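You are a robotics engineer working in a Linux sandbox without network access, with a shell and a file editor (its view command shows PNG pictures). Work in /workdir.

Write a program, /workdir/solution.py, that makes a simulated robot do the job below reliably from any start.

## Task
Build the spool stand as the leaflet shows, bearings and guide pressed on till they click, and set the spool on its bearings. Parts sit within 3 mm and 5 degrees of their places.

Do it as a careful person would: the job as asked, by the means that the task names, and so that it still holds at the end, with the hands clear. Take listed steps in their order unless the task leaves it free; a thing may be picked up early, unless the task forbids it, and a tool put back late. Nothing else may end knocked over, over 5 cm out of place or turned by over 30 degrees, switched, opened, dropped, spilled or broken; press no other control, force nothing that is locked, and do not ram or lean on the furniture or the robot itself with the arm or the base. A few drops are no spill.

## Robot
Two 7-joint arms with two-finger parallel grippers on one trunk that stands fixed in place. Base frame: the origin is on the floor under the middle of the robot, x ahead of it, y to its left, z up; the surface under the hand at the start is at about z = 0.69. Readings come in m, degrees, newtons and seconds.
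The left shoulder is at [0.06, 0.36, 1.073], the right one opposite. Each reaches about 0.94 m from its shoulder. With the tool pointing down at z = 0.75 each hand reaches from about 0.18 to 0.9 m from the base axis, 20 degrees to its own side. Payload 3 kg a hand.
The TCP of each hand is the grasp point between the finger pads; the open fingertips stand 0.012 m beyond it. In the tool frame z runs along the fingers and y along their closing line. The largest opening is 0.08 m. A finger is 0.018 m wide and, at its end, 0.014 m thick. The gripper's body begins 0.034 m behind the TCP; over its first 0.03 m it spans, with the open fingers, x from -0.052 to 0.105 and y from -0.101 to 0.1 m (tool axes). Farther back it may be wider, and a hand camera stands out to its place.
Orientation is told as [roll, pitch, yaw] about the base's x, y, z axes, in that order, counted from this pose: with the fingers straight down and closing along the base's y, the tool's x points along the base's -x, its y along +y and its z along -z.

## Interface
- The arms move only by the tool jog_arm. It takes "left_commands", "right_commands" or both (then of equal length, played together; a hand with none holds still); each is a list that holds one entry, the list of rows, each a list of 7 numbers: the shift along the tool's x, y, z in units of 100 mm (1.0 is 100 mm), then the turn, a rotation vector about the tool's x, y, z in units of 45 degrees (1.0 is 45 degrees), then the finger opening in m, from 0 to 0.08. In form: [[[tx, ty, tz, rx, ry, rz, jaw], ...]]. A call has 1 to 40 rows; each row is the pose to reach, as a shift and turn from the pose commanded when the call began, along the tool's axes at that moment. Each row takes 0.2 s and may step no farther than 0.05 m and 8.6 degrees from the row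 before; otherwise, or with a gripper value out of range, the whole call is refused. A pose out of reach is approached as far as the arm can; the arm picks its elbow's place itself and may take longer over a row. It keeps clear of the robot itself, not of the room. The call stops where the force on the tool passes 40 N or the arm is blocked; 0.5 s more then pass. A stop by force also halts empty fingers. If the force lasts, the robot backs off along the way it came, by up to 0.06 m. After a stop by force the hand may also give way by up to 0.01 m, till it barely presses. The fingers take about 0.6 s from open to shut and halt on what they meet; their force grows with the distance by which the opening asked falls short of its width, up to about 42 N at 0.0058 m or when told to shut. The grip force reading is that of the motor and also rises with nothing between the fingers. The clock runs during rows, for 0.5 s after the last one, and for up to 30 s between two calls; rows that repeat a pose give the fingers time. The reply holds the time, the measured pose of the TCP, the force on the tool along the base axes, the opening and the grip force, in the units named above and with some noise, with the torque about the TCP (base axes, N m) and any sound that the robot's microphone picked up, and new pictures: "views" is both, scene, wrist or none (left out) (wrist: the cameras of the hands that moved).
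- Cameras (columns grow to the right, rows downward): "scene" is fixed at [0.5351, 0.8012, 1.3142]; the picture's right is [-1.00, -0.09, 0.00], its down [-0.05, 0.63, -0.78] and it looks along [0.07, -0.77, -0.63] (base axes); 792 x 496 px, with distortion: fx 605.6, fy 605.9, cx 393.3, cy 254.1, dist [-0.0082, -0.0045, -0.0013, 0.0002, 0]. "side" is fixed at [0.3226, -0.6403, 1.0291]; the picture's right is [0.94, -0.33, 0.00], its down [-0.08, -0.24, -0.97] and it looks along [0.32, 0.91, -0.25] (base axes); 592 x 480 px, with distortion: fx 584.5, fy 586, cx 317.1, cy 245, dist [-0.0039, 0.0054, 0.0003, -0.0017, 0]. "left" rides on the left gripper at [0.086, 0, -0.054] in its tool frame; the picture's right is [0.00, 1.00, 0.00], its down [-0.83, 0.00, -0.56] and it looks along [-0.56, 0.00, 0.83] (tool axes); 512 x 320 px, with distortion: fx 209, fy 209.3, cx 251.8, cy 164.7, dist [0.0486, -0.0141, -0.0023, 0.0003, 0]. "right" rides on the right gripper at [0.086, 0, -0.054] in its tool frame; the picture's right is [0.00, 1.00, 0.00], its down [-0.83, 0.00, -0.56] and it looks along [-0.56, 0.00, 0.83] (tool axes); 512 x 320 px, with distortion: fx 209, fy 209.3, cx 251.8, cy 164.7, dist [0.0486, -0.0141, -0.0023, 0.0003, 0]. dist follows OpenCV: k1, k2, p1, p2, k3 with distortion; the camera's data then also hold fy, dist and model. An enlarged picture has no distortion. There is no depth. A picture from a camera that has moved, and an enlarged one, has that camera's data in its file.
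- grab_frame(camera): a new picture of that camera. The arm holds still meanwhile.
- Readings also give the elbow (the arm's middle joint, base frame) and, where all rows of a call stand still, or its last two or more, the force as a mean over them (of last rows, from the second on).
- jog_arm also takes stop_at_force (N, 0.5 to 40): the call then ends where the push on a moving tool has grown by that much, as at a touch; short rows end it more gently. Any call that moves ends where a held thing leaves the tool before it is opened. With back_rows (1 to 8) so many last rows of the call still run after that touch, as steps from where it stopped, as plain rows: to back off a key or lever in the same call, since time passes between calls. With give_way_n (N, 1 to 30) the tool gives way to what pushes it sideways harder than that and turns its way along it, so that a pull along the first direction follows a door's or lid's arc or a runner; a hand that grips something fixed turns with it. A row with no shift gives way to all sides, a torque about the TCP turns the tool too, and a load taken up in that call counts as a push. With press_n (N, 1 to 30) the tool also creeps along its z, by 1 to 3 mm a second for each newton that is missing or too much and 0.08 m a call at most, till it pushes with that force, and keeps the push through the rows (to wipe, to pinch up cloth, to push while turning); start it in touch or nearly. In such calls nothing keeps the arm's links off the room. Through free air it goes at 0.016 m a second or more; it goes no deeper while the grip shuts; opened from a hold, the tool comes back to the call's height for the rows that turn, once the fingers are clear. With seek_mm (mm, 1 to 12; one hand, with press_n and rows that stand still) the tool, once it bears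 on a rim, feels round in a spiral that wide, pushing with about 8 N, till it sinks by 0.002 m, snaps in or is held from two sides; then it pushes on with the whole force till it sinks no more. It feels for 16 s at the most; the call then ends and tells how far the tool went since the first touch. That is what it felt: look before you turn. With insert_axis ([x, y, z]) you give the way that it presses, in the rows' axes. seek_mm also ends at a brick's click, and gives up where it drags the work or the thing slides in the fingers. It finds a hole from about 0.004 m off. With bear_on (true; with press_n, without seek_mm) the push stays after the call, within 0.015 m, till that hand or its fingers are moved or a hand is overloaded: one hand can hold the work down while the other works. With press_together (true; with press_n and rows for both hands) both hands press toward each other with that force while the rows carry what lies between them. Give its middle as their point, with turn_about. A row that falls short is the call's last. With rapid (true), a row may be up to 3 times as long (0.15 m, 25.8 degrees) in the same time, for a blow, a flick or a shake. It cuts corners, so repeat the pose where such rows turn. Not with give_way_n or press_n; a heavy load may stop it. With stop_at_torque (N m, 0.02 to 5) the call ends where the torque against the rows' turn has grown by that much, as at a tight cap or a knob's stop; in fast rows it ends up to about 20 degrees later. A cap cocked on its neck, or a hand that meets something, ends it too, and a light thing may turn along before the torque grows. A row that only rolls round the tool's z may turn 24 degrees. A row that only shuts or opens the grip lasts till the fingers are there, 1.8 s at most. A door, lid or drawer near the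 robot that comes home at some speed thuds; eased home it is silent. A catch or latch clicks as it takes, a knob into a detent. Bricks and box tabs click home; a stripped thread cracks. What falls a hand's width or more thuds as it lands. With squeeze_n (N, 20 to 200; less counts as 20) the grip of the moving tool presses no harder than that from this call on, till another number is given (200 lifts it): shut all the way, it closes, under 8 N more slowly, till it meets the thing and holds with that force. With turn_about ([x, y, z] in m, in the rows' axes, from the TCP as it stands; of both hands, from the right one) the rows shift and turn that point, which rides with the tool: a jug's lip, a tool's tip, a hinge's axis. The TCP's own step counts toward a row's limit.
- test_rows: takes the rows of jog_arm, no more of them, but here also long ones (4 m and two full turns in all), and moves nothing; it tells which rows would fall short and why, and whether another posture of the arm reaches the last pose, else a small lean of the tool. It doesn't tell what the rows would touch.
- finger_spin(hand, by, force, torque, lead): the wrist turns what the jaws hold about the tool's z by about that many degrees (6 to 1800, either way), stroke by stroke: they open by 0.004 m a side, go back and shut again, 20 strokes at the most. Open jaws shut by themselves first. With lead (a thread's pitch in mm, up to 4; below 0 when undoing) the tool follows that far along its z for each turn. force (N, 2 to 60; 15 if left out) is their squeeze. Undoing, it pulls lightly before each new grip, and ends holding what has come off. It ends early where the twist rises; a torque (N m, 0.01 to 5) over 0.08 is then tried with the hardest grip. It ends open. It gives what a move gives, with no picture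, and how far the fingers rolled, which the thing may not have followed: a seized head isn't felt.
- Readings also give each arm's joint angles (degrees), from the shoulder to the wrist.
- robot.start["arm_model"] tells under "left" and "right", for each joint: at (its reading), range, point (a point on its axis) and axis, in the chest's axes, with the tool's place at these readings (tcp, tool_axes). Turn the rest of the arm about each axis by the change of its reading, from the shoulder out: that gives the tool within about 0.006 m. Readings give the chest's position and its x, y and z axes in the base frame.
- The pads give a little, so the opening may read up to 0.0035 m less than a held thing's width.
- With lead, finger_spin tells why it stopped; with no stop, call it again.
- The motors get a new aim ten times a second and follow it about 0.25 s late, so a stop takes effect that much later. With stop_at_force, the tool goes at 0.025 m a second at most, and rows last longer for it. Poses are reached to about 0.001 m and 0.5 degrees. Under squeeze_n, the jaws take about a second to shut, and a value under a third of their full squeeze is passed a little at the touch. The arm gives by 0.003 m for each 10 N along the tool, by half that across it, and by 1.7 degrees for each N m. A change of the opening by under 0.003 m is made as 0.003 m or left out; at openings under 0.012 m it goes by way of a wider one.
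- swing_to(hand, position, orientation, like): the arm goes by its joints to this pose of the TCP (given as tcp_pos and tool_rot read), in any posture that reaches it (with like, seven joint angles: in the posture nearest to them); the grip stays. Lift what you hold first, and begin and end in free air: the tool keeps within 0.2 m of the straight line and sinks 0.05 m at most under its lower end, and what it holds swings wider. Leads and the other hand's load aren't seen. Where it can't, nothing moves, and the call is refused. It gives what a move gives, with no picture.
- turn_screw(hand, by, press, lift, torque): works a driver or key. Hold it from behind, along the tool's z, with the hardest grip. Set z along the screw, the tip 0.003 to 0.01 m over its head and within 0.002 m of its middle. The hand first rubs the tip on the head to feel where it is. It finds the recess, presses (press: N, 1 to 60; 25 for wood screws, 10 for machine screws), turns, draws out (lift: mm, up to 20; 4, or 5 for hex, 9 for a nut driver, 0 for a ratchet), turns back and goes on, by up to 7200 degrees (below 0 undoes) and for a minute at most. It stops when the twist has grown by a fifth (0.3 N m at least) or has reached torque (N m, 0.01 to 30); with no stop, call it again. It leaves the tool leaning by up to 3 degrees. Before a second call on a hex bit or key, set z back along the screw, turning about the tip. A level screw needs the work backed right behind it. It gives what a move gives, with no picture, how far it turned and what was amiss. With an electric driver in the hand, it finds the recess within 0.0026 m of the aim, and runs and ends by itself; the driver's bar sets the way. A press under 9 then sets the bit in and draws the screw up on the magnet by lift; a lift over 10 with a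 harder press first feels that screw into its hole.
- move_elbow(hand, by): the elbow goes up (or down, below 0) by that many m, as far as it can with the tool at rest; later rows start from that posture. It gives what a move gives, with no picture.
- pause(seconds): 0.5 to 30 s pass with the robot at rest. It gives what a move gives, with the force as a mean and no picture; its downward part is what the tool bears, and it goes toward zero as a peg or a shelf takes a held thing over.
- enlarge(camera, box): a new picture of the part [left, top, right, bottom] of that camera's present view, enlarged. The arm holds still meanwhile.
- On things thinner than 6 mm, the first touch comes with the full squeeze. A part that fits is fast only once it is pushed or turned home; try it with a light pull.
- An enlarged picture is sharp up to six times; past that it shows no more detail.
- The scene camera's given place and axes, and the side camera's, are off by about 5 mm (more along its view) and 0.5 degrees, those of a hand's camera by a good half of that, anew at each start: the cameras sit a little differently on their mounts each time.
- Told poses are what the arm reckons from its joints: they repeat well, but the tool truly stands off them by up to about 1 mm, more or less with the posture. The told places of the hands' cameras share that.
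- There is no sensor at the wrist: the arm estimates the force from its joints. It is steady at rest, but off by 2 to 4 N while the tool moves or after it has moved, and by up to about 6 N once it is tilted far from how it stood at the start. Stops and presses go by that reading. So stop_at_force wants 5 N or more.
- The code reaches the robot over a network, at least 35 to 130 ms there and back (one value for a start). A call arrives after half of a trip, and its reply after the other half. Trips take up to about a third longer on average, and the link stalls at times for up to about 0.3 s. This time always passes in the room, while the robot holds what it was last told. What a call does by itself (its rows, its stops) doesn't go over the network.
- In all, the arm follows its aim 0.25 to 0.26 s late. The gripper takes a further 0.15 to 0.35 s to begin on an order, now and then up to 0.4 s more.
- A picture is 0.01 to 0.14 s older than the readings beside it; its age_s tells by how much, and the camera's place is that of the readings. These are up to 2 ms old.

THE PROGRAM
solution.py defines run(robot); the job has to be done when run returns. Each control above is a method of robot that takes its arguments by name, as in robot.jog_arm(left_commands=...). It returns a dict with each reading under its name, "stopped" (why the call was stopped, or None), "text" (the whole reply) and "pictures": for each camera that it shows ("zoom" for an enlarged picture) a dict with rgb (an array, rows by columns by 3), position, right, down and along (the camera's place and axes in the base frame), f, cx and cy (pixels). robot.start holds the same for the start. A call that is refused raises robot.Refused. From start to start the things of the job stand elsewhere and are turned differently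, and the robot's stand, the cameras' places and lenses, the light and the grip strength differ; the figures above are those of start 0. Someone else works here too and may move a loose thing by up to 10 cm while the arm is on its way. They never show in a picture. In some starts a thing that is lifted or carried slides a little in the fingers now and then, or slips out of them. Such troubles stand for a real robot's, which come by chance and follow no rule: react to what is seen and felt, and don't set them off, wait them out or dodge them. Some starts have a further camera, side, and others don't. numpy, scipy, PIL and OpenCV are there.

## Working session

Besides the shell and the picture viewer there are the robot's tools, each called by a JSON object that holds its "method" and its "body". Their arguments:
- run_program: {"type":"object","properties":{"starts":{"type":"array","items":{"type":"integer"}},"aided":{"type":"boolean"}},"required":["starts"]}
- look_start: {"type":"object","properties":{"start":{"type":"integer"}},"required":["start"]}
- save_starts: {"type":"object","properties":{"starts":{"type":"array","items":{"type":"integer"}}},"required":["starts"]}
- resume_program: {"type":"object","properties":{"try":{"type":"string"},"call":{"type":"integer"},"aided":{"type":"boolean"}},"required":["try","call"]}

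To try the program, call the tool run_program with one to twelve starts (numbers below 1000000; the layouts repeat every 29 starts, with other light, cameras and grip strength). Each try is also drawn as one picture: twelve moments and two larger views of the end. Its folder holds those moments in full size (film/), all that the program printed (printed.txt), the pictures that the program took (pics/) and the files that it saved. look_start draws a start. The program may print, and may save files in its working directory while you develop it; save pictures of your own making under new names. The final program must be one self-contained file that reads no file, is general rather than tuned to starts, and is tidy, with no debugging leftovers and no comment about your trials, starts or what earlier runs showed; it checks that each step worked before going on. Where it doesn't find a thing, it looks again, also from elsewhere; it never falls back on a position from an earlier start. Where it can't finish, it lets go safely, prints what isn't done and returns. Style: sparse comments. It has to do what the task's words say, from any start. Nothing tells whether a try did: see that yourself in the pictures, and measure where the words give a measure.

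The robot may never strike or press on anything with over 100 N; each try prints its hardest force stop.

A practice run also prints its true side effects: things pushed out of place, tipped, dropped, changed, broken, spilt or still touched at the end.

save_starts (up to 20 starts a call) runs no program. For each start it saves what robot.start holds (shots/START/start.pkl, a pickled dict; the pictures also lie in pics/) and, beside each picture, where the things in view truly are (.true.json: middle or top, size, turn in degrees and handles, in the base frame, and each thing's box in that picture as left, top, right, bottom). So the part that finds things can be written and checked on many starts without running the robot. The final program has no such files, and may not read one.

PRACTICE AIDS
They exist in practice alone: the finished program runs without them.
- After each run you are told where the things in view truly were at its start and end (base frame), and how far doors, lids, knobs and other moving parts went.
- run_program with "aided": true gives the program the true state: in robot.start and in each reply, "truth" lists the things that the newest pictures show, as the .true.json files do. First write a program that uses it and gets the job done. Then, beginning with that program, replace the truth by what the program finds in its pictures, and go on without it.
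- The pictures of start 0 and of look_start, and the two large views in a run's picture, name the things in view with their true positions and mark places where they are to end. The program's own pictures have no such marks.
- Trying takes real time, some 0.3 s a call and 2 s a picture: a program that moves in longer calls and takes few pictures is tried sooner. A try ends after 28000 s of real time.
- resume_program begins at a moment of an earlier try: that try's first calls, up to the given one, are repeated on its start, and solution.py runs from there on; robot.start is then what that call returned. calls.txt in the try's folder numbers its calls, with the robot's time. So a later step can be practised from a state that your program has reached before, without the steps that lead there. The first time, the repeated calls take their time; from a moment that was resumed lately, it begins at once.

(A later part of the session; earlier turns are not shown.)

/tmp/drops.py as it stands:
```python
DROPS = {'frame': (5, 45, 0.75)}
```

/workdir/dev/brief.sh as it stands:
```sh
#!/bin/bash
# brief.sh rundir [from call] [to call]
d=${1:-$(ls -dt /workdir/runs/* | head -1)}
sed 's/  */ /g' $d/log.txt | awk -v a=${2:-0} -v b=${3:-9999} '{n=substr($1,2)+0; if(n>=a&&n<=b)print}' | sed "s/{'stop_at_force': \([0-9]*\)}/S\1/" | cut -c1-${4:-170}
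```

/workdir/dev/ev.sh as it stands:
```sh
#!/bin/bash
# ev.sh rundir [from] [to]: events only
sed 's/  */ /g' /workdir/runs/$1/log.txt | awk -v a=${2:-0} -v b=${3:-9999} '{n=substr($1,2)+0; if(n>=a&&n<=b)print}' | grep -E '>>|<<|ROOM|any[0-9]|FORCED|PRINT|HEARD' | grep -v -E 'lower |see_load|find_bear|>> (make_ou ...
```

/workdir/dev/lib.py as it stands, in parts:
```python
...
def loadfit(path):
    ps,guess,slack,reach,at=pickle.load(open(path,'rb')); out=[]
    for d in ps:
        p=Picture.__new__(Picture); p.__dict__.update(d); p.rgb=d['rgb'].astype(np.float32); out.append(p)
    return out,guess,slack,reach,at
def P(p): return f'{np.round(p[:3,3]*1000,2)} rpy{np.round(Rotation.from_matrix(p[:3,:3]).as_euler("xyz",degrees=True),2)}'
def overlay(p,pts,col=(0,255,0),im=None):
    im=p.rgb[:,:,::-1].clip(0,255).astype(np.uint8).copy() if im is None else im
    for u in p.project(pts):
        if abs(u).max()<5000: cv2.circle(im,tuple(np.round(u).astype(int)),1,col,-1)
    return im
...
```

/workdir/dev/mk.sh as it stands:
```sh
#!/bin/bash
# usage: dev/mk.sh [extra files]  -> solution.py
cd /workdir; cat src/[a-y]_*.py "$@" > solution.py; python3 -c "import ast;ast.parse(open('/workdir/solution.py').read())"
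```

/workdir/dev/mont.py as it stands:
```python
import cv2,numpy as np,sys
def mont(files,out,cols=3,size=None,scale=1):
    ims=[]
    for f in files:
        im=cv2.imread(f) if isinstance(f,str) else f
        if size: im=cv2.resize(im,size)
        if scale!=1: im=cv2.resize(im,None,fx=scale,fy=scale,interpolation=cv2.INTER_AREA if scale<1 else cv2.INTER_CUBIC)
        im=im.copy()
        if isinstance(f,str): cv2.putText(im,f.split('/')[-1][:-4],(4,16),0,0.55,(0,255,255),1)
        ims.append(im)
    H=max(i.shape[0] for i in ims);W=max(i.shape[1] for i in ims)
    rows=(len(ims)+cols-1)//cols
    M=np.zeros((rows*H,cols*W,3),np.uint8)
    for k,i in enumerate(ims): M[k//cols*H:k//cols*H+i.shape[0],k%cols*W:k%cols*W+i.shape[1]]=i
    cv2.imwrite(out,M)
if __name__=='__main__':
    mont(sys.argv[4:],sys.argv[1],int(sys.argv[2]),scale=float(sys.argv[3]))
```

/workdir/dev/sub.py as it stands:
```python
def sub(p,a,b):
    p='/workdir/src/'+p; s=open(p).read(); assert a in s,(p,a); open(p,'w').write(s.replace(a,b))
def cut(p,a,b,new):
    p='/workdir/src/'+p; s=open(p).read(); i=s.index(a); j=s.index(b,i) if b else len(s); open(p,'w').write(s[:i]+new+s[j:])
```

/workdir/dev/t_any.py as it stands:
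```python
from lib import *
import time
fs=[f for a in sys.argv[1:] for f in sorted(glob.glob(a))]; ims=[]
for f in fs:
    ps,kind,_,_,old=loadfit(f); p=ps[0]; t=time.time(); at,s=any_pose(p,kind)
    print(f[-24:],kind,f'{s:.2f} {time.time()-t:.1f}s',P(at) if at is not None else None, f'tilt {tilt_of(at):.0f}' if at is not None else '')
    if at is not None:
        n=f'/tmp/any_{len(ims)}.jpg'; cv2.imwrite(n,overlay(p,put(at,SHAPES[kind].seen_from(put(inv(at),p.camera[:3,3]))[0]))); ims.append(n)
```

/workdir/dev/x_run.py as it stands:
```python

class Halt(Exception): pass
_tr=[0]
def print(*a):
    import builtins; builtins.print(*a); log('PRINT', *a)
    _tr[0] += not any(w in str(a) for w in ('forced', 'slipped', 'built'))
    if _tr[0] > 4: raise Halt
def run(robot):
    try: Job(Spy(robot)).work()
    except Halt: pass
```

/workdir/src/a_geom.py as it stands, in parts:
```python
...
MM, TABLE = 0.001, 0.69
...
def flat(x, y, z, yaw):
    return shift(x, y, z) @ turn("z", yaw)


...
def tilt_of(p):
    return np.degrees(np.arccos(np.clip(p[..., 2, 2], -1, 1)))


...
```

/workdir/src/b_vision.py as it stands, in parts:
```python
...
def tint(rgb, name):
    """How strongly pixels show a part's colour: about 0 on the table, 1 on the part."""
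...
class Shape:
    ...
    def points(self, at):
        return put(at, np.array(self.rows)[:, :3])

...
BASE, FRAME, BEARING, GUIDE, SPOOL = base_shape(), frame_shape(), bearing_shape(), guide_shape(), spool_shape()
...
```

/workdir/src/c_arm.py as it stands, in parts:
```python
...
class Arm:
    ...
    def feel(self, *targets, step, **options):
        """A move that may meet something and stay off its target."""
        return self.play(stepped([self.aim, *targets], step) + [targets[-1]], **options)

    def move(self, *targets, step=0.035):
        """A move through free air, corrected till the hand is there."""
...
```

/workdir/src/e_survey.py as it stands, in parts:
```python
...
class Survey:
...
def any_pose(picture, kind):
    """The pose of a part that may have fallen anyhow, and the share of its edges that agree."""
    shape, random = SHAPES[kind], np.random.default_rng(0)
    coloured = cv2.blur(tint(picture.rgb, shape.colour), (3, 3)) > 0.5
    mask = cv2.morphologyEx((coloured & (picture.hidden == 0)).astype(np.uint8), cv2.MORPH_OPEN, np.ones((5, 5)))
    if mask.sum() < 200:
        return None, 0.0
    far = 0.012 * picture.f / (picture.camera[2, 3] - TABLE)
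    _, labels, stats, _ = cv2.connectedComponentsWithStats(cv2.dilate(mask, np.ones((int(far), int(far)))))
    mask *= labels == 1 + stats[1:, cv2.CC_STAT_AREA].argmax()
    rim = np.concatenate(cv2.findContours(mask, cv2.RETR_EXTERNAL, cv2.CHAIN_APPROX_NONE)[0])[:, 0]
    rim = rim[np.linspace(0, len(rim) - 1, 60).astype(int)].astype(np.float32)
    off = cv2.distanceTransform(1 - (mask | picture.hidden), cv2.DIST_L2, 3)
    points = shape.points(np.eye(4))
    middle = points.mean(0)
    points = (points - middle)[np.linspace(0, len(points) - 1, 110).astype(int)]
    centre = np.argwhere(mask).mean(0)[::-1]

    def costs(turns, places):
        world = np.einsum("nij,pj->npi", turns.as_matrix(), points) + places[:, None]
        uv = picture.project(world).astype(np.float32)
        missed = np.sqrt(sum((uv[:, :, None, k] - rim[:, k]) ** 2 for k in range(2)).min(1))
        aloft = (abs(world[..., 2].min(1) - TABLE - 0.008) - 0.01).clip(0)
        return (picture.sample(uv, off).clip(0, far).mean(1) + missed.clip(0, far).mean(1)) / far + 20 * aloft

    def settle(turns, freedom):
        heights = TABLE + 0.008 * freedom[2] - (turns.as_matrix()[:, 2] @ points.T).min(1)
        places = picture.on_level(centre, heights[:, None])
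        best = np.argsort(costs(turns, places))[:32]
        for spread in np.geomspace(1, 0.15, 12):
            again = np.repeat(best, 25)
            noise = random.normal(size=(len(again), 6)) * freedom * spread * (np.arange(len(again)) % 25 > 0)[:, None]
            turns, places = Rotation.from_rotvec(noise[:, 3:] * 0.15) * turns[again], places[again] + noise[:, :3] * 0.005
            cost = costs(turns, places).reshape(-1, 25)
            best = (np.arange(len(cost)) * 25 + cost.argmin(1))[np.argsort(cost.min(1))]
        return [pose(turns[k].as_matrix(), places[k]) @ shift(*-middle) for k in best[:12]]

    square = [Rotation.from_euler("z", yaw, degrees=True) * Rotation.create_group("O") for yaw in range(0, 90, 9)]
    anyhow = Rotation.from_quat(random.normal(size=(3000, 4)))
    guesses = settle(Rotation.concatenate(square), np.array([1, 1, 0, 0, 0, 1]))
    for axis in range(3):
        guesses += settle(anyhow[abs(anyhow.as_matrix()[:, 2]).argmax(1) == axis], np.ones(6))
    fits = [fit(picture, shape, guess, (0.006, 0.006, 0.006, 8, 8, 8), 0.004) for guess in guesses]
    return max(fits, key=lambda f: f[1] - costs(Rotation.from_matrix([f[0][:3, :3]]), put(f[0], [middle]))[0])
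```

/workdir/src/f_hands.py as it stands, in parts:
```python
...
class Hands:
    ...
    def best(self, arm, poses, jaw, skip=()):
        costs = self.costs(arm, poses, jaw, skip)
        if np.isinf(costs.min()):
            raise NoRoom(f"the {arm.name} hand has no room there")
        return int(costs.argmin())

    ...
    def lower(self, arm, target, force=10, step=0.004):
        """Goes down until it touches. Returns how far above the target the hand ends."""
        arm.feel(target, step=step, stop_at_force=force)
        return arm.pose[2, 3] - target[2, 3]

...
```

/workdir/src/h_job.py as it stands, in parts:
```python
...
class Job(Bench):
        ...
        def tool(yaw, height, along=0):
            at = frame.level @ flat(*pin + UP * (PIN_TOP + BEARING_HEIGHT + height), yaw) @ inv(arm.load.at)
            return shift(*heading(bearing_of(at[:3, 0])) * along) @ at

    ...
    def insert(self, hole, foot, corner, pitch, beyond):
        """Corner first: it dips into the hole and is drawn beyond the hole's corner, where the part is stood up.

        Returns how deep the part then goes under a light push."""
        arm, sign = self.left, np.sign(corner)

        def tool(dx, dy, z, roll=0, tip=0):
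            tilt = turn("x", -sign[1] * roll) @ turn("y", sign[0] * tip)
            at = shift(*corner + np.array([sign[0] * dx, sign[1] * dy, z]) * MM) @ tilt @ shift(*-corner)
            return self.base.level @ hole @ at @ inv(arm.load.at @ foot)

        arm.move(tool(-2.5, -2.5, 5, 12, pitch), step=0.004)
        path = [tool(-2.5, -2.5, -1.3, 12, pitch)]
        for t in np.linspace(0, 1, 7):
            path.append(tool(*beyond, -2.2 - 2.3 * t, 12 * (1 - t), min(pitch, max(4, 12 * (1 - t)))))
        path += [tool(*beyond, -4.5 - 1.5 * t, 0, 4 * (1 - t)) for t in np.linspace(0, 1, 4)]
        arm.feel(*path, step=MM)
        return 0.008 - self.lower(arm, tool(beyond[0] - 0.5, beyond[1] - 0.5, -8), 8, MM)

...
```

```bash
cd /workdir/runs/032_start10; ls pics | tail -4; python ../../dev/mont.py /tmp/m.png 2 1 fit199_0.jpg fit200_0.jpg fit267_0.jpg fit268_0.jpg; grep -E 'fit[0-9]+ blue' log.txt | sed 's/  */ /g' | awk '$5>0.7' | cut -c1-110 | tail -22
```

```text
912_zoom.json
912_zoom.png
921_zoom.json
921_zoom.png
[474] fit183 blue share 0.77 [708.79 201.82 706. ] rpy[ 0. 0. 18.4] moved [1.54 0.04 0. ] [ 0. 0. -0.12]
[547] fit200 blue share 0.97 [707.62 202.11 705.09] rpy[ 0.06 0.1 18.44] moved [-1.02 0.65 -0.91] [0.06 0.1 0.
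[553] fit202 blue share 0.99 [707.74 202.1 705.04] rpy[ 0.02 0.1 18.42] moved [ 0.11 -0.04 -0.96] [ 0.02 0.1 -
[559] fit204 blue share 1.00 [707.83 202.01 705.13] rpy[ 0.06 0.12 18.41] moved [ 0.05 -0.12 -0.87] [ 0.06 0.1
[575] fit207 blue share 0.78 [706.52 201.47 706. ] rpy[ 0. 0. 18.33] moved [-2.08 -2.06 0. ] [0. 0. 3.33]
[576] fit211 blue share 0.76 [707.52 202.17 706. ] rpy[ 0. 0. 18.34] moved [1.17 0.36 0. ] [0. 0. 0.]
[626] fit220 blue share 0.98 [707.86 201.95 705.35] rpy[ 0.08 0.09 18.45] moved [ 0.25 -0.32 -0.65] [0.08 0.09
[632] fit222 blue share 0.97 [707.92 202.13 704.91] rpy[ 0.04 0.11 18.43] moved [ 0.11 0.15 -1.09] [ 0.04 0.11
[638] fit224 blue share 0.99 [707.95 202.1 705.35] rpy[ 0.04 0.1 18.43] moved [ 0.02 -0.04 -0.65] [0.04 0.1 0.
[654] fit227 blue share 0.73 [707.26 201.87 706. ] rpy[ 0. 0. 18.37] moved [-0.23 2. 0. ] [0. 0. 3.37]
[655] fit231 blue share 0.76 [708.84 202.5 706. ] rpy[ 0. 0. 18.33] moved [1.7 0.1 0. ] [ 0. 0. -0.04]
[716] fit244 blue share 0.96 [707.84 201.88 705.26] rpy[ 0.13 0.06 18.36] moved [-1.14 -0.28 -0.74] [0.13 0.06
[722] fit246 blue share 0.99 [707.92 201.91 704.98] rpy[ 0.05 0.1 18.33] moved [ 0.08 0. -1.02] [ 0.05 0.1 -0.
[728] fit248 blue share 0.97 [708.02 202. 705.39] rpy[ 0.05 0.1 18.32] moved [ 0.13 0.05 -0.61] [ 0.05 0.1 -0.
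[744] fit251 blue share 0.77 [706.81 201.75 706. ] rpy[ 0. 0. 18.23] moved [-0.69 2. 0. ] [0. 0. 3.23]
[745] fit255 blue share 0.77 [707.95 202.47 706. ] rpy[ 0. 0. 18.22] moved [1.3 0.33 0. ] [ 0. 0. -0.01]
[794] fit264 blue share 0.97 [707.73 201.76 705.09] rpy[ 0.03 0.07 18.28] moved [-0.43 -0.6 -0.91] [0.03 0.07 
[800] fit266 blue share 0.97 [707.71 201.92 704.86] rpy[ 0.02 0.08 18.31] moved [ 0.03 0.16 -1.14] [0.02 0.08 
[807] fit268 blue share 0.99 [707.73 201.74 705.01] rpy[ 0.02 0.09 18.28] moved [-0.03 -0.17 -0.99] [ 0.02 0.0
[813] fit269 blue share 0.85 [706.46 199.84 704.99] rpy[ 0.02 0.09 18.17] moved [-1.8 -1.41 -1.01] [ 0.02 0.09
[828] fit272 blue share 0.98 [706.93 199.48 705.01] rpy[-0.11 0.07 18.24] moved [ 0.33 -0.48 -0.99] [-0.11 0.0
[848] fit275 blue share 0.88 [710.56 202.66 703.11] rpy[ 0.66 0.85 19.12] moved [ 4.44 1.89 -2.89] [0.65 0.85 
```

View /tmp/m.png

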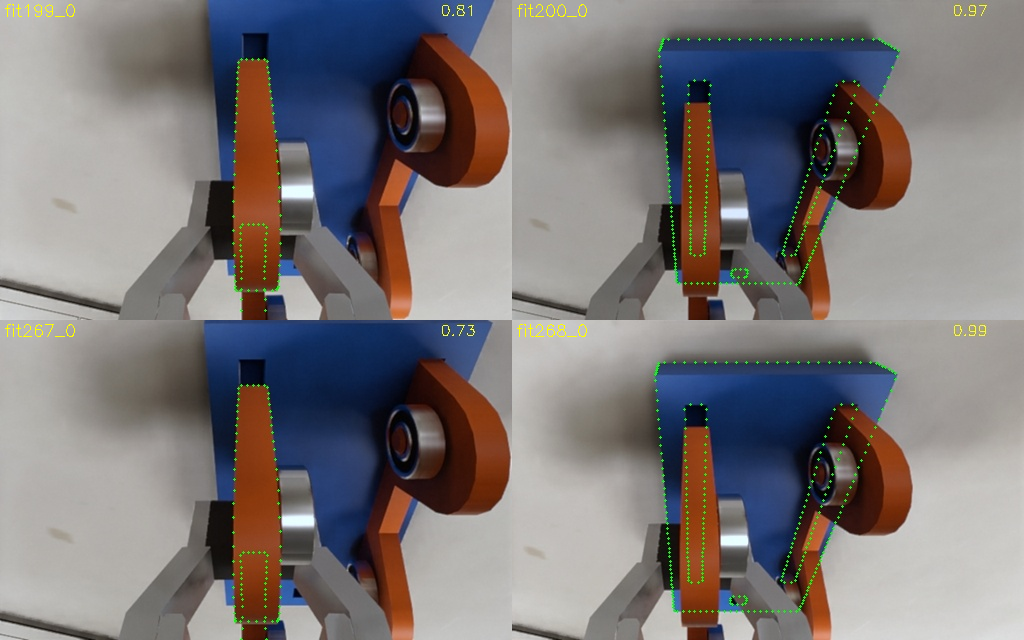

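```bash
cd /workdir/dev; cat > /tmp/t.py <<'E'
import sys; sys.path.insert(0,'/workdir/dev')
from lib import *
ps,kind,_,_,old=loadfit('/workdir/runs/032_start12/any127.pkl'); p=ps[0]
coloured = cv2.blur(tint(p.rgb, 'orange'), (3, 3)) > 0.5
mask = cv2.morphologyEx((coloured & (p.hidden == 0)).astype(np.uint8), cv2.MORPH_OPEN, np.ones((5, 5)))
cv2.imwrite('/tmp/b0.jpg',mask*255)
at,s=fit(p,FRAME,flat(0.7062,0.3916,0.694,37.1-180),(0.006, 0.006, 0.006, 8, 8, 8), 0.004); print(s,P(at))
cv2.imwrite('/tmp/b1.jpg',overlay(p,FRAME.points(at)))
_f=fit
def fit(p,sh,g,sl,r):
    a,s=_f(p,sh,g,sl,r); print(P(g),'->',round(s,2),P(a)) if tilt_of(g)<1 or tilt_of(g)>179 else 0; return a,s
import lib; lib.fit=fit
any_pose(p,'frame')
E
python /tmp/t.py | head -8; python mont.py /tmp/m.png 2 0.8 /tmp/b0.jpg /tmp/b1.jpg
```

```text
0.9387755102040817 [706.26 390.9  692.64] rpy[  -0.83    1.82 -141.95]
```

View /tmp/m.png

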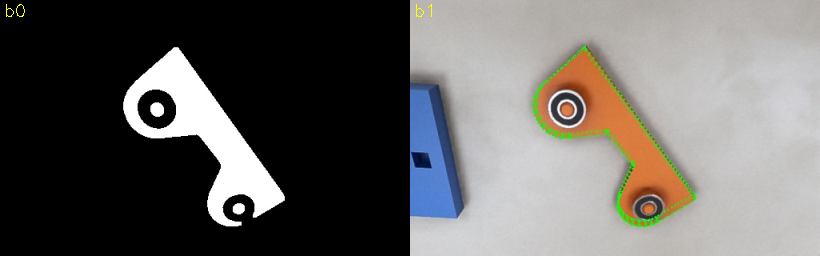

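```bash
cd /workdir/dev; cat > /tmp/e.py <<'E'
import sys; sys.path.insert(0,'/workdir/dev')
from sub import *
cut('e_survey.py','    _, labels, stats, _ = cv2.connectedComponentsWithStats(cv2.dilate','    off = cv2.distanceTransform','''    mask = cv2.morphologyEx(mask, cv2.MORPH_CLOSE, cv2.getStructuringElement(cv2.MORPH_ELLIPSE, (int(far) * 3 // 2 | 1,) * 2))
    rim = max(cv2.findContours(mask, cv2.RETR_EXTERNAL, cv2.CHAIN_APPROX_NONE)[0], key=cv2.contourArea)
    mask = cv2.fillPoly(0 * mask, [rim], 1)
    rim = rim[np.linspace(0, len(rim) - 1, 60).astype(int), 0].astype(np.float32)
''')
sub('e_survey.py','best = np.argsort(costs(turns, places))[:32]','best = np.argsort(costs(turns, places))[:20]')
sub('e_survey.py','for k in best[:12]]','for k in best[:6]]')
cut('e_survey.py','    anyhow = Rotation.from_quat','    fits = [fit(picture, shape, guess, (0.006','''    guesses = []
    for turns, freedom in ((Rotation.concatenate(square), (1, 1, 0, 0, 0, 1)), (Rotation.random(3000, random), (1,) * 6)):
        for axis in range(3):
            guesses += settle(turns[abs(turns.as_matrix()[:, 2]).argmax(1) == axis], np.array(freedom))
''')
cut('h_job.py','''        arm.move(tool(-2.5, -2.5, 5, 12, pitch), step=0.004)''','''        arm.feel(*path, step=MM)''','''        arm.move(tool(-2.5, -2.5, 4, 12, pitch), step=0.004)
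        touch = self.lower(arm, tool(-2.5, -2.5, -4, 12, pitch), 6, MM) / MM - 4
        path = [tool(*beyond, touch - 1.4 - 2 * t, 12 * (1 - t), min(pitch, max(4, 12 * (1 - t)))) for t in np.linspace(0, 1, 7)]
        path += [tool(*beyond, touch - 3.4 - 1.5 * t, 0, 4 * (1 - t)) for t in np.linspace(0, 1, 4)]
''')
E
python /tmp/e.py; python t_any.py '../runs/028*/any*.pkl' '../runs/032*/any*.pkl' | awk '{print $1,$2,$3,$4,$NF}' | awk '$3<0.9 || ($5>3 && $5<177)'
```

```text
ns/028_start7/any044.pkl guide 0.84 2.0s 4
s/032_start10/any029.pkl frame 0.86 2.1s 0
s/032_start10/any082.pkl frame 0.84 2.1s 0
s/032_start10/any098.pkl frame 0.89 2.1s 0
s/032_start10/any215.pkl frame 0.99 3.3s 169
s/032_start10/any235.pkl frame 0.85 3.2s 90
s/032_start10/any239.pkl frame 0.96 3.2s 170
s/032_start10/any259.pkl frame 0.96 2.9s 11
s/032_start11/any128.pkl frame 0.88 2.8s 17
s/032_start11/any146.pkl frame 0.88 2.9s 163
s/032_start11/any164.pkl frame 0.90 3.1s 163
s/032_start11/any182.pkl frame 0.98 3.8s 168
s/032_start12/any192.pkl frame 0.88 2.1s 179
s/032_start12/any207.pkl frame 0.89 2.0s 180
```

```bash
cd /workdir; echo "DROPS = {'bearing': (5, 28, 0.7), 'guide': (2, 40, 1.0)}" > /tmp/drops.py; dev/mk.sh dev/hooks.py /tmp/drops.py dev/x_drop.py dev/x_run.py; cat > dev/sum.sh <<'E'
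#!/bin/bash
# sum.sh rundir [from] [to]: condensed events
/workdir/dev/ev.sh "$1" ${2:-0} ${3:-9999} 260 | grep -v -E '>> (set_bear|recover|build_side|load_sp|spool_se|put_away|hand_over|feel_foot|lower_sp|plant)|HEARD|<< press|seated False' | sed 's/spool\[[^]]*\][-0-9]* //; s/rpy//' | cut -c1-170
E
chmod +x dev/sum.sh
```

```text
(no output)
```

{"method": "run_program", "body": {"starts": [13,14,15], "aided": true}}

```text
start 13: the program ran to its end; ended at 998 s after 463 calls; force stops 0; side effects: none; picture: runs/033_start13/film.png
truly, at the start (base frame, m): stand base middle [0.798, -0.074, 0.698], turned -147.0 degrees; side frame middle [0.601, 0.175, 0.699], turned -93.0 degrees; side frame middle [0.748, 0.109, 0.699], turned -135.0 degrees; sample spool middle [0.775, -0.268, 0.766], turned -9.0 degrees; ball bearing middle [0.619, -0.03, 0.705], turned -87.0 degrees; ball bearing middle [0.623, -0.083, 0.705], turned -87.0 degrees; ball bearing middle [0.626, -0.136, 0.705], turned -87.0 degrees; ball bearing middle [0.629, -0.189, 0.705], turned -87.0 degrees; filament guide middle [0.632, -0.242, 0.733], turned -87.0 degrees; peg board middle [0.626, -0.136, 0.699], turned -87.0 degrees; spool cradle middle [0.775, -0.268, 0.698], turned -9.0 degrees
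truly, at the end (base frame, m): stand base middle [0.708, 0.184, 0.698], turned -141.0 degrees; side frame middle [0.675, 0.386, 0.699], turned -90.0 degrees; side frame middle [0.7, 0.58, 0.699], turned -90.0 degrees; sample spool middle [0.775, -0.268, 0.766], turned -9.0 degrees; ball bearing middle [0.591, 0.731, 0.693], turned -40.0 degrees; ball bearing middle [0.789, 0.225, 0.701], turned -51.0 degrees; ball bearing middle [0.589, 0.731, 0.7], turned -2.0 degrees; ball bearing middle [0.679, 0.428, 0.703], turned -32.0 degrees; filament guide middle [0.632, -0.242, 0.733], turned -87.0 degrees; peg board middle [0.626, -0.136, 0.699], turned -87.0 degrees; spool cradle middle [0.775, -0.268, 0.698], turned -9.0 degrees; leaflet middle [1.059, -0.065, 0.823], turned -81.0 degrees
the first frame: forced drop of the bearing
the first frame: forced drop of the bearing
the first frame: forced drop of the bearing
the first frame: forced drop of the bearing
the first frame: forced drop of the bearing
the first frame: the bearing does not sit as it should in the left hand
the first frame: no loose bearing is to be had
the first frame: no loose bearing is to be had
the first frame: no loose bearing is to be had
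the first frame: no loose bearing is to be had

start 14: the program ran to its end; ended at 1542 s after 671 calls; force stops 0; side effects: none; picture: runs/033_start14/film.png
truly, at the start (base frame, m): stand base middle [0.743, -0.065, 0.698], turned -143.0 degrees; side frame middle [0.575, 0.138, 0.699], turned -79.0 degrees; side frame middle [0.809, 0.136, 0.699], turned -127.0 degrees; sample spool middle [0.776, -0.228, 0.766], turned -16.0 degrees; ball bearing middle [0.592, -0.001, 0.705], turned -95.0 degrees; ball bearing middle [0.588, -0.053, 0.705], turned -95.0 degrees; ball bearing middle [0.584, -0.106, 0.705], turned -95.0 degrees; ball bearing middle [0.58, -0.159, 0.705], turned -95.0 degrees; filament guide middle [0.575, -0.212, 0.733], turned -95.0 degrees; peg board middle [0.584, -0.106, 0.699], turned -95.0 degrees; spool cradle middle [0.776, -0.228, 0.698], turned -16.0 degrees
truly, at the end (base frame, m): stand base middle [0.716, 0.175, 0.698], turned -133.0 degrees; side frame middle [0.742, 0.167, 0.721], turned -133.0 degrees; side frame middle [0.707, 0.199, 0.721], turned 47.0 degrees; sample spool middle [0.776, -0.228, 0.766], turned -16.0 degrees; ball bearing middle [0.739, 0.227, 0.724], turned 47.0 degrees; ball bearing middle [0.832, 0.191, 0.693], turned -49.0 degrees; ball bearing middle [0.711, 0.139, 0.724], turned 47.0 degrees; ball bearing middle [0.681, 0.166, 0.724], turned 47.0 degrees; filament guide middle [0.644, 0.018, 0.695], turned -97.0 degrees; peg board middle [0.58, -0.107, 0.699], turned -93.0 degrees; spool cradle middle [0.776, -0.228, 0.698], turned -16.0 degrees; leaflet middle [1.003, 0.013, 0.823], turned -93.0 degrees
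truly, parts that move: spare teaching panel stop button slides from 0 (shut) to 5 (open) mm: 0 at the start, 0 to 0 on the way, 0 at the end
the first frame: forced drop of the bearing
the first frame: forced drop of the bearing
the first frame: forced drop of the bearing
the first frame: forced drop of the bearing
the first frame: forced drop of the bearing
the first frame: the frame slipped out of the left hand
the first frame: the frame slipped out of the left hand
the guide: forced drop of the guide
the guide: the left hand has no room there
the guide: forced drop of the guide
the guide: the left hand has no room there
the guide: the left hand has no room there
the guide: the left hand has no room there
the guide: the left hand has no room there

start 15: the program ran to its end; ended at 879 s after 377 calls; force stops 0; side effects: none; picture: runs/033_start15/film.png
truly, at the start (base frame, m): stand base middle [0.809, -0.104, 0.698], turned 159.0 degrees; side frame middle [0.641, 0.193, 0.699], turned -96.0 degrees; side frame middle [0.728, 0.201, 0.699], turned -86.0 degrees; sample spool middle [0.815, -0.254, 0.766], turned -19.0 degrees; ball bearing middle [0.67, -0.018, 0.705], turned -95.0 degrees; ball bearing middle [0.665, -0.071, 0.705], turned -95.0 degrees; ball bearing middle [0.661, -0.124, 0.705], turned -95.0 degrees; ball bearing middle [0.656, -0.177, 0.705], turned -95.0 degrees; filament guide middle [0.651, -0.23, 0.733], turned -95.0 degrees; peg board middle [0.661, -0.124, 0.699], turned -95.0 degrees; spool cradle middle [0.815, -0.254, 0.698], turned -19.0 degrees
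truly, at the end (base frame, m): stand base middle [0.738, 0.245, 0.698], turned -163.0 degrees; side frame middle [0.702, 0.571, 0.699], turned -75.0 degrees; side frame middle [0.632, 0.74, 0.699], turned -60.0 degrees; sample spool middle [0.815, -0.254, 0.766], turned -19.0 degrees; ball bearing middle [0.614, 0.777, 0.703], turned -29.0 degrees; ball bearing middle [0.656, 0.705, 0.703], turned -29.0 degrees; ball bearing middle [0.694, 0.612, 0.703], turned -23.0 degrees; ball bearing middle [0.652, 0.197, 0.693], turned -76.0 degrees; filament guide middle [0.651, -0.23, 0.733], turned -95.0 degrees; peg board middle [0.661, -0.125, 0.699], turned -95.0 degrees; spool cradle middle [0.815, -0.254, 0.698], turned -19.0 degrees; leaflet middle [1.045, -0.035, 0.823], turned -91.0 degrees
truly, parts that move: spare teaching panel stop button slides from 0 (shut) to 5 (open) mm: 0 at the start, 0 to 0 on the way, 0 at the end
the first frame: forced drop of the bearing
the first frame: forced drop of the bearing
the first frame: the left arm fell short
the first frame: no loose bearing is to be had
the first frame: no loose bearing is to be had
the first frame: no loose bearing is to be had
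the first frame: no loose bearing is to be had
```

```bash
cd /workdir; for s in 13 15; do echo == $s; dev/sum.sh 033_start$s | grep -v -E 'any[0-9]|make_out|>> pick left (frame|bear)|move_aside' | sed 's/guide\[[^]]*\][-0-9]*//; s/base\[[^]]*\][-0-9]*//' | cut -c1-170; done
```

```text
== 13
[17] ROOM  frame[575 175 694]-92 frame[734 124 694]-135 
[55] ROOM  frame[644 388 694]-90 frame[677 578 694]-90 
[57] << gaps [None, None]
[65] FORCED DROP bearing [702.4 32.9 721.6] [ 179.9 0. -122.8]
[65] PRINT the first frame: forced drop of the bearing
[92] ROOM  frame[675 580 694]-90 frame[645 389 695]-90  bearing[638 -22 701]0
[94] << gaps [None, None]
[102] FORCED DROP bearing [761. 285.3 735.5] [ 179.7 -0.1 -129.7]
[102] PRINT the first frame: forced drop of the bearing
[129] ROOM  frame[645 389 695]-90 frame[675 580 695]-90  bearing[775 216 713]0
[131] << gaps [None, None]
[142] FORCED DROP bearing [673.1 431.7 723.4] [-179.5 0.2 -119.5]
[142] PRINT the first frame: forced drop of the bearing
[172] ROOM  frame[675 580 695]-90 frame[645 389 695]-90 
[174] << gaps [None, None]
[186] FORCED DROP bearing [784.8 294. 720.9] [-179.4 -0.2 119.8]
[186] PRINT the first frame: forced drop of the bearing
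[214] ROOM  frame[675 580 695]-90 frame[645 389 695]-90 
[216] << gaps [None, None]
[228] FORCED DROP bearing [ 626.5 -135.4 738.6] [-179.9 -0.3 -130.8]
[228] PRINT the first frame: forced drop of the bearing
[257] ROOM  frame[675 579 694]-90 frame[645 389 695]-90 
[259] << gaps [None, None]
[281] PRINT the first frame: the bearing does not sit as it should in the left hand
[314] ROOM  frame[645 390 695]-90 frame[675 580 695]-90 
[317] << gaps [None, None]
[343] PRINT the first frame: no loose bearing is to be had
[373] ROOM  frame[675 580 695]-90 frame[651 386 695]-90 
[375] << gaps [-0.26, None]
[386] PRINT the first frame: no loose bearing is to be had
[414] ROOM  frame[675 579 694]-90 frame[651 386 695]-90 
[416] << gaps [-0.66, None]
[425] PRINT the first frame: no loose bearing is to be had
[452] ROOM  frame[675 580 695]-90 frame[651 386 694]-90 
[454] << gaps [-0.78, None]
[463] PRINT the first frame: no loose bearing is to be had
== 15
[17] ROOM  frame[615 196 694]-95 frame[703 200 694]-86 
[55] ROOM  frame[674 565 694]-75 frame[704 381 694]-90 
[70] ROOM  frame[675 564 694]-75 frame[702 382 694]-90 
[72] << gaps [None, None]
[118] << gaps [-0.71, None]
[127] FORCED DROP bearing [677.7 255.2 733.3] [-179.9 0.3 -112.5]
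[127] PRINT the first frame: forced drop of the bearing
[155] ROOM  frame[676 563 694]-75 frame[710 378 694]-90  bearing[663 228 713]0
[171] << gaps [None, None]
[207] FORCED DROP bearing [653.3 250.1 735.1] [174.5 -27.1 -8.1]
[207] PRINT the first frame: forced drop of the bearing
[215] PRINT the first frame: the left arm fell short
[245] ROOM  frame[678 565 694]-74 frame[611 728 694]-60  bearing[654 199 697]0
[247] << gaps [-1.84, None]
[254] PRINT the first frame: no loose bearing is to be had
[283] ROOM  frame[678 565 694]-74 frame[610 728 694]-60  bearing[653 198 697]0
[285] << gaps [-1.84, None]
[294] PRINT the first frame: no loose bearing is to be had
[324] ROOM  frame[610 728 694]-60 frame[678 565 694]-75  bearing[654 199 697]0
[326] << gaps [-2.0, None]
[335] PRINT the first frame: no loose bearing is to be had
[365] ROOM  frame[678 565 694]-74 frame[610 728 694]-60  bearing[654 199 697]0
[367] << gaps [-2.06, None]
[377] PRINT the first frame: no loose bearing is to be had
```

```bash
cd /workdir; dev/brief.sh runs/033_start13 131 143 150 | grep -v -E 'off|lower'; dev/brief.sh runs/033_start13 259 343 130 | grep -v -E 'off|jog|lower' | head -50;  dev/brief.sh runs/033_start15 247 254 150 | grep -v -E 'off|lower'
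```

```text
[131] fit64 orange share 0.94 [645.37 389.35 694.21] rpy[ 0.12 -0.09 -89.91] moved [-0.24 0.33 0.21] [ 0.12 -0.09 -0.09]
[131] << gaps [None, None]
[131] >> fetch_bearing
[131] >> pick left bearing 0.04 
[132] jog l t=289.7 [654.9 389.4 753.5] [ 0. -0.2 90.2] F [0.1 0.5 0.8] w 0.08 q [-13 114 75] 
[133] jog l t=293.9 [774.8 216.1 742.9] [-0.2 -0.1 60.2] F [-0.4 0.6 0.7] w 0.0399 q [-7 76 67] 
[134] fit65 None share 0.92 [775.12 218.05 713. ] rpy[0. 0. 0.] moved [0.1 0.05 0. ] [0. 0. 0.]
[135] jog l t=295.2 [774.8 218.5 734.8] [-0.2 -0.1 60.2] F [-0.1 -0.3 1.1] w 0.0399 q [-7 76 66] 
[136] jog l t=296.8 [775. 218.6 719.7] [-0.2 -0.1 60.2] F [1. 0.6 2. ] w 0.0399 q [-7 75 66] S10 
[137] jog l t=298.6 [775. 218.5 719.6] [-0.2 -0.1 60.2] F [1. 0.7 2.1] w 0.021 q [-7 75 66] 
[138] jog l t=300.3 [774.5 218.5 744.2] [-0.2 -0.1 60.2] F [ 1.1 -0.7 -0.3] w 0.021 q [-7 77 66] 
[138] >> set_bearing frame 
[139] jog l t=304.6 [673.4 432.2 733. ] [ 0. -0.1 60.5] F [-0.1 -0.2 1.3] w 0.021 q [ -7 108 46] 
[139] >> see_load left
[140] fit66 None share 0.83 [673.54 432.5 726.55] rpy[ 0.16 -0.16 150.44] moved [-0.08 0.55 0.24] [ 0.18 -0. 0. ]
[141] fit67 orange share 0.83 [645.35 389.63 694.37] rpy[ -0.01 -0.12 -89.85] moved [-0.28 -0.02 0.37] [-0.01 -0.12 0.06]
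[142] jog l t=307.3 [673.1 431.7 723.4] [-0.5 -0.2 60.5] F [ 1.5 -0.5 1.2] w 0.037 q [ -7 108 46] 
[142] FORCED DROP bearing [673.1 431.7 723.4] rpy[-179.5 0.2 -119.5]
[142] !! set_bearing forced drop of the bearing
[142] !! fit_bearings forced drop of the bearing
[142] !! fetch_frame forced drop of the bearing
[142] !! build_side forced drop of the bearing
[142] PRINT the first frame: forced drop of the bearing
[142] >> recover False
[143] jog l t=308.9 [673.2 431.7 723.4] [-0.5 -0.2 60.5] F [ 1.4 -0.6 1.3] w 0.0489 q [ -7 108 46] 
[259] fit118 orange share 0.95 [644.81 389.55 694.12] rpy[ 0.03 -0.08 -89.85] moved [-0.43 -0.24 0.12] [ 0.03 -0.08 -0.04]
[259] << gaps [None, None]
[259] >> fetch_bearing
[259] >> pick left bearing 0.04 
[263] !! pick the bearing is not where it was
[263] >> pick left bearing 0.04 
[265] !! pick the bearing is not where it was
[265] >> pick left bearing 0.04 
[267] fit119 None share 0.95 [ 626.3 -136.84 709. ] rpy[ 0. 0. -86.] moved [0.09 0.13 0. ] [0. 0. 0.]
[271] >> set_bearing frame 
[273] >> see_load left
[274] fit120 None share 0.78 [673.53 431.14 726.69] rpy[-0.01 0.22 30.05] moved [ 0.01 -0.33 -0.31] [-0. -0. 0.]
[275] fit121 orange share 0.97 [645.15 389.47 694.33] rpy[ 0.14 -0.07 -89.76] moved [0.07 0.34 0.33] [ 0.14 -0.07 0.08]
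[280] >> see_load left
[281] !! see_load the bearing does not sit as it should in the left hand
[281] !! set_bearing the bearing does not sit as it should in the left hand
[281] !! fit_bearings the bearing does not sit as it should in the left hand
[281] !! fetch_frame the bearing does not sit as it should in the left hand
[281] !! build_side the bearing does not sit as it should in the left hand
[281] PRINT the first frame: the bearing does not sit as it should in the left hand
[281] >> recover False
[283] >> put_away left
[283] >> set_down left 
[287] >> look_round
[294] fit122 purple share 0.00 [ 780. -276. 766.] rpy[ 0. 0. -10.] moved [0. 0. 0.] [0. 0. 0.]
[294] fit123 purple share 0.74 [ 781.58 -270.66 766. ] rpy[ 0. 0. -7.11] moved [0.63 5.53 0. ] [0. 0. 2.89]
[294] fit124 blue share 0.85 [707.82 182.11 706. ] rpy[ 0. 0. 38.89] moved [-10.06 0.74 0. ] [ 0. 0. -1.11]
[294] fit125 blue share 1.00 [707.81 182.1 706. ] rpy[ 0. 0. -141.12] moved [10.07 -0.74 0. ] [ 0. 0. -1.12]
[294] fit126 blue share 0.83 [712.66 182.42 706. ] rpy[ 0. 0. 38.84] moved [-6.15 -2.13 0. ] [ 0. 0. -1.16]
[294] fit127 blue share 0.99 [712.64 182.42 706. ] rpy[ 0. 0. -141.15] moved [6.16 2.12 0. ] [ 0. 0. -1.15]
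[295] fit128 blue share 1.00 [709.02 182.6 706. ] rpy[ 0. 0. -141.18] moved [-1.26 0.37 0. ] [ 0. 0. -0.06]
[295] fit129 blue share 0.84 [709.06 182.63 706. ] rpy[ 0. 0. 38.82] moved [ 1.3 -0.37 0. ] [ 0. 0. -0.06]
[295] fit130 orange share 1.00 [644.27 388.65 694. ] rpy[ 0. 0. -89.86] moved [-0.65 -1.73 0. ] [0. 0. 0.14]
[295] fit131 orange share 0.95 [648.52 388.55 694. ] rpy[ 0. 0. -90.16] moved [-0.55 2.52 0. ] [ 0. 0. -0.16]
[295] fit132 orange share 0.97 [673.9 577.77 694. ] rpy[ 0. 0. -90.09] moved [ 2.23 -4.1 0. ] [ 0. 0. -0.09]
[295] fit133 orange share 0.93 [678.11 578.92 694. ] rpy[ 0. 0. -90.12] moved [1.08 0.11 0. ] [ 0. 0. -0.12]
[296] fit134 teal share 0.49 [ 637.74 -244.39 694. ] rpy[ 0.05 -0.16 -85.13] moved [-3.76 -2.01 0. ] [ 0.05 -0.16 0.87]
[296] >> find_bearings
[310] >> make_out frame
[312] any135 frame share 1.00 4.2s
[312] << make_out frame [645.22 389.88 694.58] rpy[ -0.03 0.07 -89.89] False tilt 0
[312] >> make_out frame
[314] any136 frame share 0.97 5.5s
[314] << make_out frame [675.3 579.6 694.88] rpy[ -0.56 -0.35 -90.19] False tilt 1
[314] ROOM spool[ 782 -271 766]-7 base[709 183 706]-141 frame[645 390 695]-90 frame[675 580 695]-90 guide[ 638 -244 694]-85
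[314] >> build_side 1
[314] >> place_base
[314] >> fetch_frame 
[314] >> fit_bearings frame
[317] fit137 orange share 0.95 [645.69 390.2 694.3 ] rpy[ 0.12 -0.08 -90.04] moved [-0.32 0.47 0.3 ] [ 0.12 -0.08 -0.14]
[247] fit92 orange share 0.95 [677.31 564.63 693.98] rpy[ -0.04 -0.18 -74.43] moved [ 0.3 -0.4 -0.02] [-0.04 -0.18 -0.14]
[247] fit93 None share 0.85 [693.25 612.43 704.49] rpy[ -0.04 -0.18 -74.43] moved [ 0.58 0.31 -2.18] [0. 0. 0.]
[247] << gaps [-1.84, None]
[247] >> fetch_bearing
[247] >> pick left bearing 0.04 
[247] !! pick the left hand has no room there
[247] >> pick left bearing 0.04 
[248] jog l t=565.6 [687.8 567. 754. ] [ -0.1 0.1 -74.1] F [0.6 1.4 0.1] w 0.08 q [ -3 98 -95] 
[249] jog l t=574.3 [671.4 -18.6 738.5] [ 0. 0.1 -125.8] F [ 1.8 2.8 -1.2] w 0.04 q [ 8 79 -88] 
[250] !! pick the bearing is not where it was
[250] >> pick left bearing 0.04 
[251] jog l t=579.1 [665.9 -71.2 738.7] [ 0. 0.1 -125.8] F [ 1.4 1. -0.6] w 0.04 q [ 8 70 -85] 
[252] !! pick the bearing is not where it was
[252] >> pick left bearing 0.04 
[253] jog l t=584.8 [ 660.6 -123.9 738.8] [ 0. 0.1 -96.2] F [ 1.9 -1.1 -1.3] w 0.04 q [ 4 56 -55] 
[254] !! pick the bearing is not where it was
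[254] !! fetch_bearing no loose bearing is to be had
[254] !! fit_bearings no loose bearing is to be had
[254] !! fetch_frame no loose bearing is to be had
[254] !! build_side no loose bearing is to be had
[254] PRINT the first frame: no loose bearing is to be had
[254] >> recover False
```

```bash
cd /workdir; dev/ev.sh 033_start14 330 | grep -v -E 'any[0-9]|>> (recover|build_side|set_bear)' | sed 's/spool\[[^]]*\][-0-9]* //; s/rpy//' | cut -c1-150 | head -120
```

```text
[330] << make_out guide [ 577.55 -215.59 692.62] [-1.8 2.79 87.06] False tilt 3
[330] ROOM base[715 178 706]-133 frame[587 617 695]-60 frame[729 400 691]31 guide[ 578 -216 693]87 bearing[592 28 701]0
[332] << gaps [-0.47, -0.37]
[332] >> pick left frame 0.036 
   HEARD  thud | stopped in row 22 (left hand): the held thing left the tool; the commanded pose is now the measured one
[342] PRINT the first frame: the frame slipped out of the left hand
[371] << make_out frame [587.29 617.04 694.21] [ -0.99 -0.09 -60.09] False tilt 1
[374] << make_out frame [665.5 237.86 693.67] [ 0.51 0.41 78.04] False tilt 1
[374] ROOM base[715 178 706]-133 frame[587 617 694]-60 frame[665 238 694]78 guide[ 576 -211 694]-96 bearing[ 582 -167 701]0
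[374] >> move_aside frame
[374] >> pick left frame 0.036 
[381] >> put_away left
[388] << gaps [0.18, -0.53]
[388] >> pick left frame 0.036 
[397] >> hand_over left right 0.03 0.036
[409] >> hand_over right left 0.03 0.03
[425] << insert 0.31
[432] << insert -0.4
[439] << insert 6.82
[447] << press 0.1
[451] << gaps [None, None]
[451] >> pick left bearing 0.04 
   HEARD  snap | stopped in row 29 (left hand): touch
[474] << press -0.2
[474] >> pick left bearing 0.04 
   HEARD  snap | stopped in row 29 (left hand): touch
[498] << press -0.1
[502] << gaps [-0.7, -0.26]
[502] >> pick left frame 0.036 
[513] >> hand_over left right 0.03 0.036
[524] >> hand_over right left 0.03 0.03
[540] << insert 7.53
[549] << press 0.1
[549] >> plant_guide
[549] >> pick left guide 0.034 
[557] >> feel_foot 
[558] FORCED DROP guide [678.3 5.3 772.8] [-178. -0.7 90.7]
[558] PRINT the guide: forced drop of the guide
[576] << make_out guide [686.51 -32.45 695. ] [ 35.38 88.18 168.52] True tilt 89
[576] ROOM base[716 175 706]-133 guide[687 -32 695]169/tilt89
[576] >> plant_guide
[576] >> move_aside guide
[576] >> pick left guide 0.036 
[580] PRINT the guide: the left hand has no room there
[595] << make_out guide [687.46 -33.06 694.27] [ 66.05 -88.31 -112.79] True tilt 89
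[595] ROOM base[715 175 706]-133 guide[687 -33 694]-113/tilt89
[595] >> plant_guide
[595] >> move_aside guide
[595] >> pick left guide 0.036 
[603] >> put_away left
[604] FORCED DROP guide [634.5 84.6 736. ] [-158. -30.2 -95.8]
[604] PRINT the guide: forced drop of the guide
[617] << make_out guide [669.08 -9.77 694.04] [-41.25 88.59 90.6 ] True tilt 89
[617] ROOM base[715 176 706]-133 guide[669 -10 694]91/tilt89
[617] >> plant_guide
[617] >> move_aside guide
[617] >> pick left guide 0.036 
[621] PRINT the guide: the left hand has no room there
[634] << make_out guide [668.81 -9.65 694.52] [ 41.84 88.52 173.92] True tilt 89
[634] ROOM base[715 175 706]-133 guide[669 -10 695]174/tilt89
[634] >> plant_guide
[634] >> move_aside guide
[634] >> pick left guide 0.036 
[638] PRINT the guide: the left hand has no room there
[651] << make_out guide [668.7 -9.6 694.49] [ 27.44 88.56 159.53] True tilt 89
[651] ROOM base[715 176 706]-133 guide[669 -10 694]160/tilt89
[651] >> plant_guide
[651] >> move_aside guide
[651] >> pick left guide 0.036 
[655] PRINT the guide: the left hand has no room there
[668] << make_out guide [668.71 -10.09 695.05] [ 55.52 -87.17 -103.09] True tilt 88
[668] ROOM base[715 175 706]-133 guide[669 -10 695]-103/tilt88
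[668] >> plant_guide
[668] >> move_aside guide
[668] >> pick left guide 0.036 
[671] PRINT the guide: the left hand has no room there
```

```bash
cd /workdir; dev/brief.sh runs/033_start14 419 441 170 | grep -v -E '>>|!!'; grep -E '^\[(39[89]|41[01]|42[01]|42[78]|43[45])\] fit' runs/033_start14/log.txt | cut -c1-40 | tr '\n' ' '
```

```text
[419] jog l t=908.8 [733.5 155.4 743. ] [ 0. -0.1 47.1] F [ 0.7 -1. -0.5] w 0.0075 q [ 8 85 69] 
[420] fit171 orange share 0.83 [743.9 166.57 722.5 ] rpy[ 90.13 0.03 -132.82] moved [0.8 0.39 0.19] [ 0.07 0.05 -0.06]
[421] fit172 blue share 0.78 [716.64 177.51 705.86] rpy[ 0.07 -0.03 -133.5 ] moved [-1.05 1.25 -0.14] [ 0.07 -0.03 -0.22]
[422] jog l t=910.7 [737.7 153.9 734.5] [12.2 -3.9 45.6] F [-0.4 -0.4 0.2] w 0.0075 q [ 3 71 72] 
[423] jog l t=913.1 [738.6 153.5 727.8] [12. -3.7 45.8] F [ 1.4 -1.9 1.4] w 0.0075 q [ 3 70 72] S6 
[423] off [ 1.1 -1. 1.9] 0.4
[423] << lower 1.9
[424] jog l t=917.9 [736.4 150.8 726.2] [-0.3 -0.6 46.7] F [-2.2 -0.6 9.6] w 0.0075 q [ 7 83 70] 
[424] off [ 1.9 -2. 6.7] 0.7
[425] jog l t=919.1 [736.5 150.9 726.2] [-0.4 -0.5 46.7] F [-1.3 -1.5 10.4] w 0.0075 q [ 7 83 69] S8 
[425] off [ 2. -2.6 7.7] 0.7
[425] << lower 7.69
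[425] << insert 0.31
[426] jog l t=921.1 [735.1 155.1 742.8] [-0.1 -0.1 46.7] F [ 0.4 0. -1. ] w 0.0075 q [ 9 84 70] 
[427] fit173 orange share 0.76 [745.69 166.24 722.93] rpy[ 90.37 -0.28 -133.18] moved [-0.1 0.62 0. ] [0.15 0.12 0.33]
[428] fit174 blue share 0.89 [716.69 176.19 706.3 ] rpy[ 0.07 0.02 -133.24] moved [0.92 0.95 0.3 ] [0.07 0.02 0.25]
[429] jog l t=923.0 [737.8 152.8 733.9] [12.1 -4.1 45.9] F [ 0.5 -1.1 -1.2] w 0.0075 q [ 4 71 73] 
[430] jog l t=925.6 [738.2 152.6 726.9] [11.9 -3.9 46.1] F [ 2.5 -1.9 1.9] w 0.0075 q [ 4 70 74] S6 
[430] off [ 0.7 -0.7 1.7] 0.7
[430] << lower 1.72
[431] jog l t=930.4 [735.7 149.3 725.8] [-0.3 -1.1 46.7] F [-2.2 0.7 12. ] w 0.0075 q [ 8 83 71] 
[431] off [ 1.2 -2. 7.2] 0.9
[432] jog l t=931.6 [736.6 149.4 726.2] [-0.4 -1. 46.7] F [-1.1 -0.4 13. ] w 0.0075 q [ 8 83 71] S8 
[432] off [ 2.1 -2.6 8.4] 0.9
[432] << lower 8.4
[432] << insert -0.4
[433] jog l t=933.6 [735.7 153.5 742.4] [ 0.1 -0.4 46.7] F [ 0.4 -0.1 -0.7] w 0.0075 q [ 9 84 70] 
[434] fit175 orange share 0.78 [746.24 164.82 722.69] rpy[ 90.07 -0.32 -133.08] moved [0.03 0.07 0.09] [-0.15 0.01 0.4 ]
[435] fit176 blue share 0.88 [716.62 174.77 705.91] rpy[ 0.08 -0. -133.14] moved [ 1.09 0.92 -0.09] [ 0.08 -0. 0.11]
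[436] jog l t=935.5 [738.4 151.7 733.5] [12.2 -4.7 46. ] F [-0.3 -0.3 -0.7] w 0.0075 q [ 4 70 74] 
[437] jog l t=938.0 [738.4 151.4 726.9] [12.2 -4.5 46.1] F [ 1.2 -0.9 0.3] w 0.0075 q [ 4 70 74] S6 
[437] off [ 1. -0.4 1.9] 0.4
[437] << lower 1.9
[438] jog l t=942.8 [734.8 149.4 719.2] [ 0.2 -0.6 46.9] F [ 1.5 -0.4 -1.7] w 0.0075 q [ 8 82 71] 
[439] jog l t=944.0 [735.5 149.8 718.8] [ 0.1 -0.8 46.9] F [-0.1 -1.2 -0.4] w 0.0075 q [ 8 82 71] S8 
[439] off [ 1.1 -0.8 1.2] 0.2
[439] << lower 1.18
[439] << insert 6.82
[440] jog l t=945.4 [735.1 150.2 718.7] [ 0.1 -0.8 46.9] F [ 1.7 -0.2 -1.1] w 0.0216 q [ 8 82 71] 
[441] jog l t=947.2 [734.8 150. 763.3] [ 0.1 -0.8 46.9] F [ 0.7 -1.3 -1.4] w 0.0216 q [ 8 85 71] 
[398] fit169 orange share 0.88 [710.19 2 [410] fit170 orange share 0.74 [695.87 2 [420] fit171 orange share 0.83 [743.9  1 [421] fit172 blue share 0.78 [716.64 177 [427] fit173 orange share 0.76 [745.69 1 [428] fit174 blue share 0.89 [716.69 176 [434] fit175 orange share 0.78 [746.24 1 [435] fit176 blue share 0.88 [716.62 174 
```

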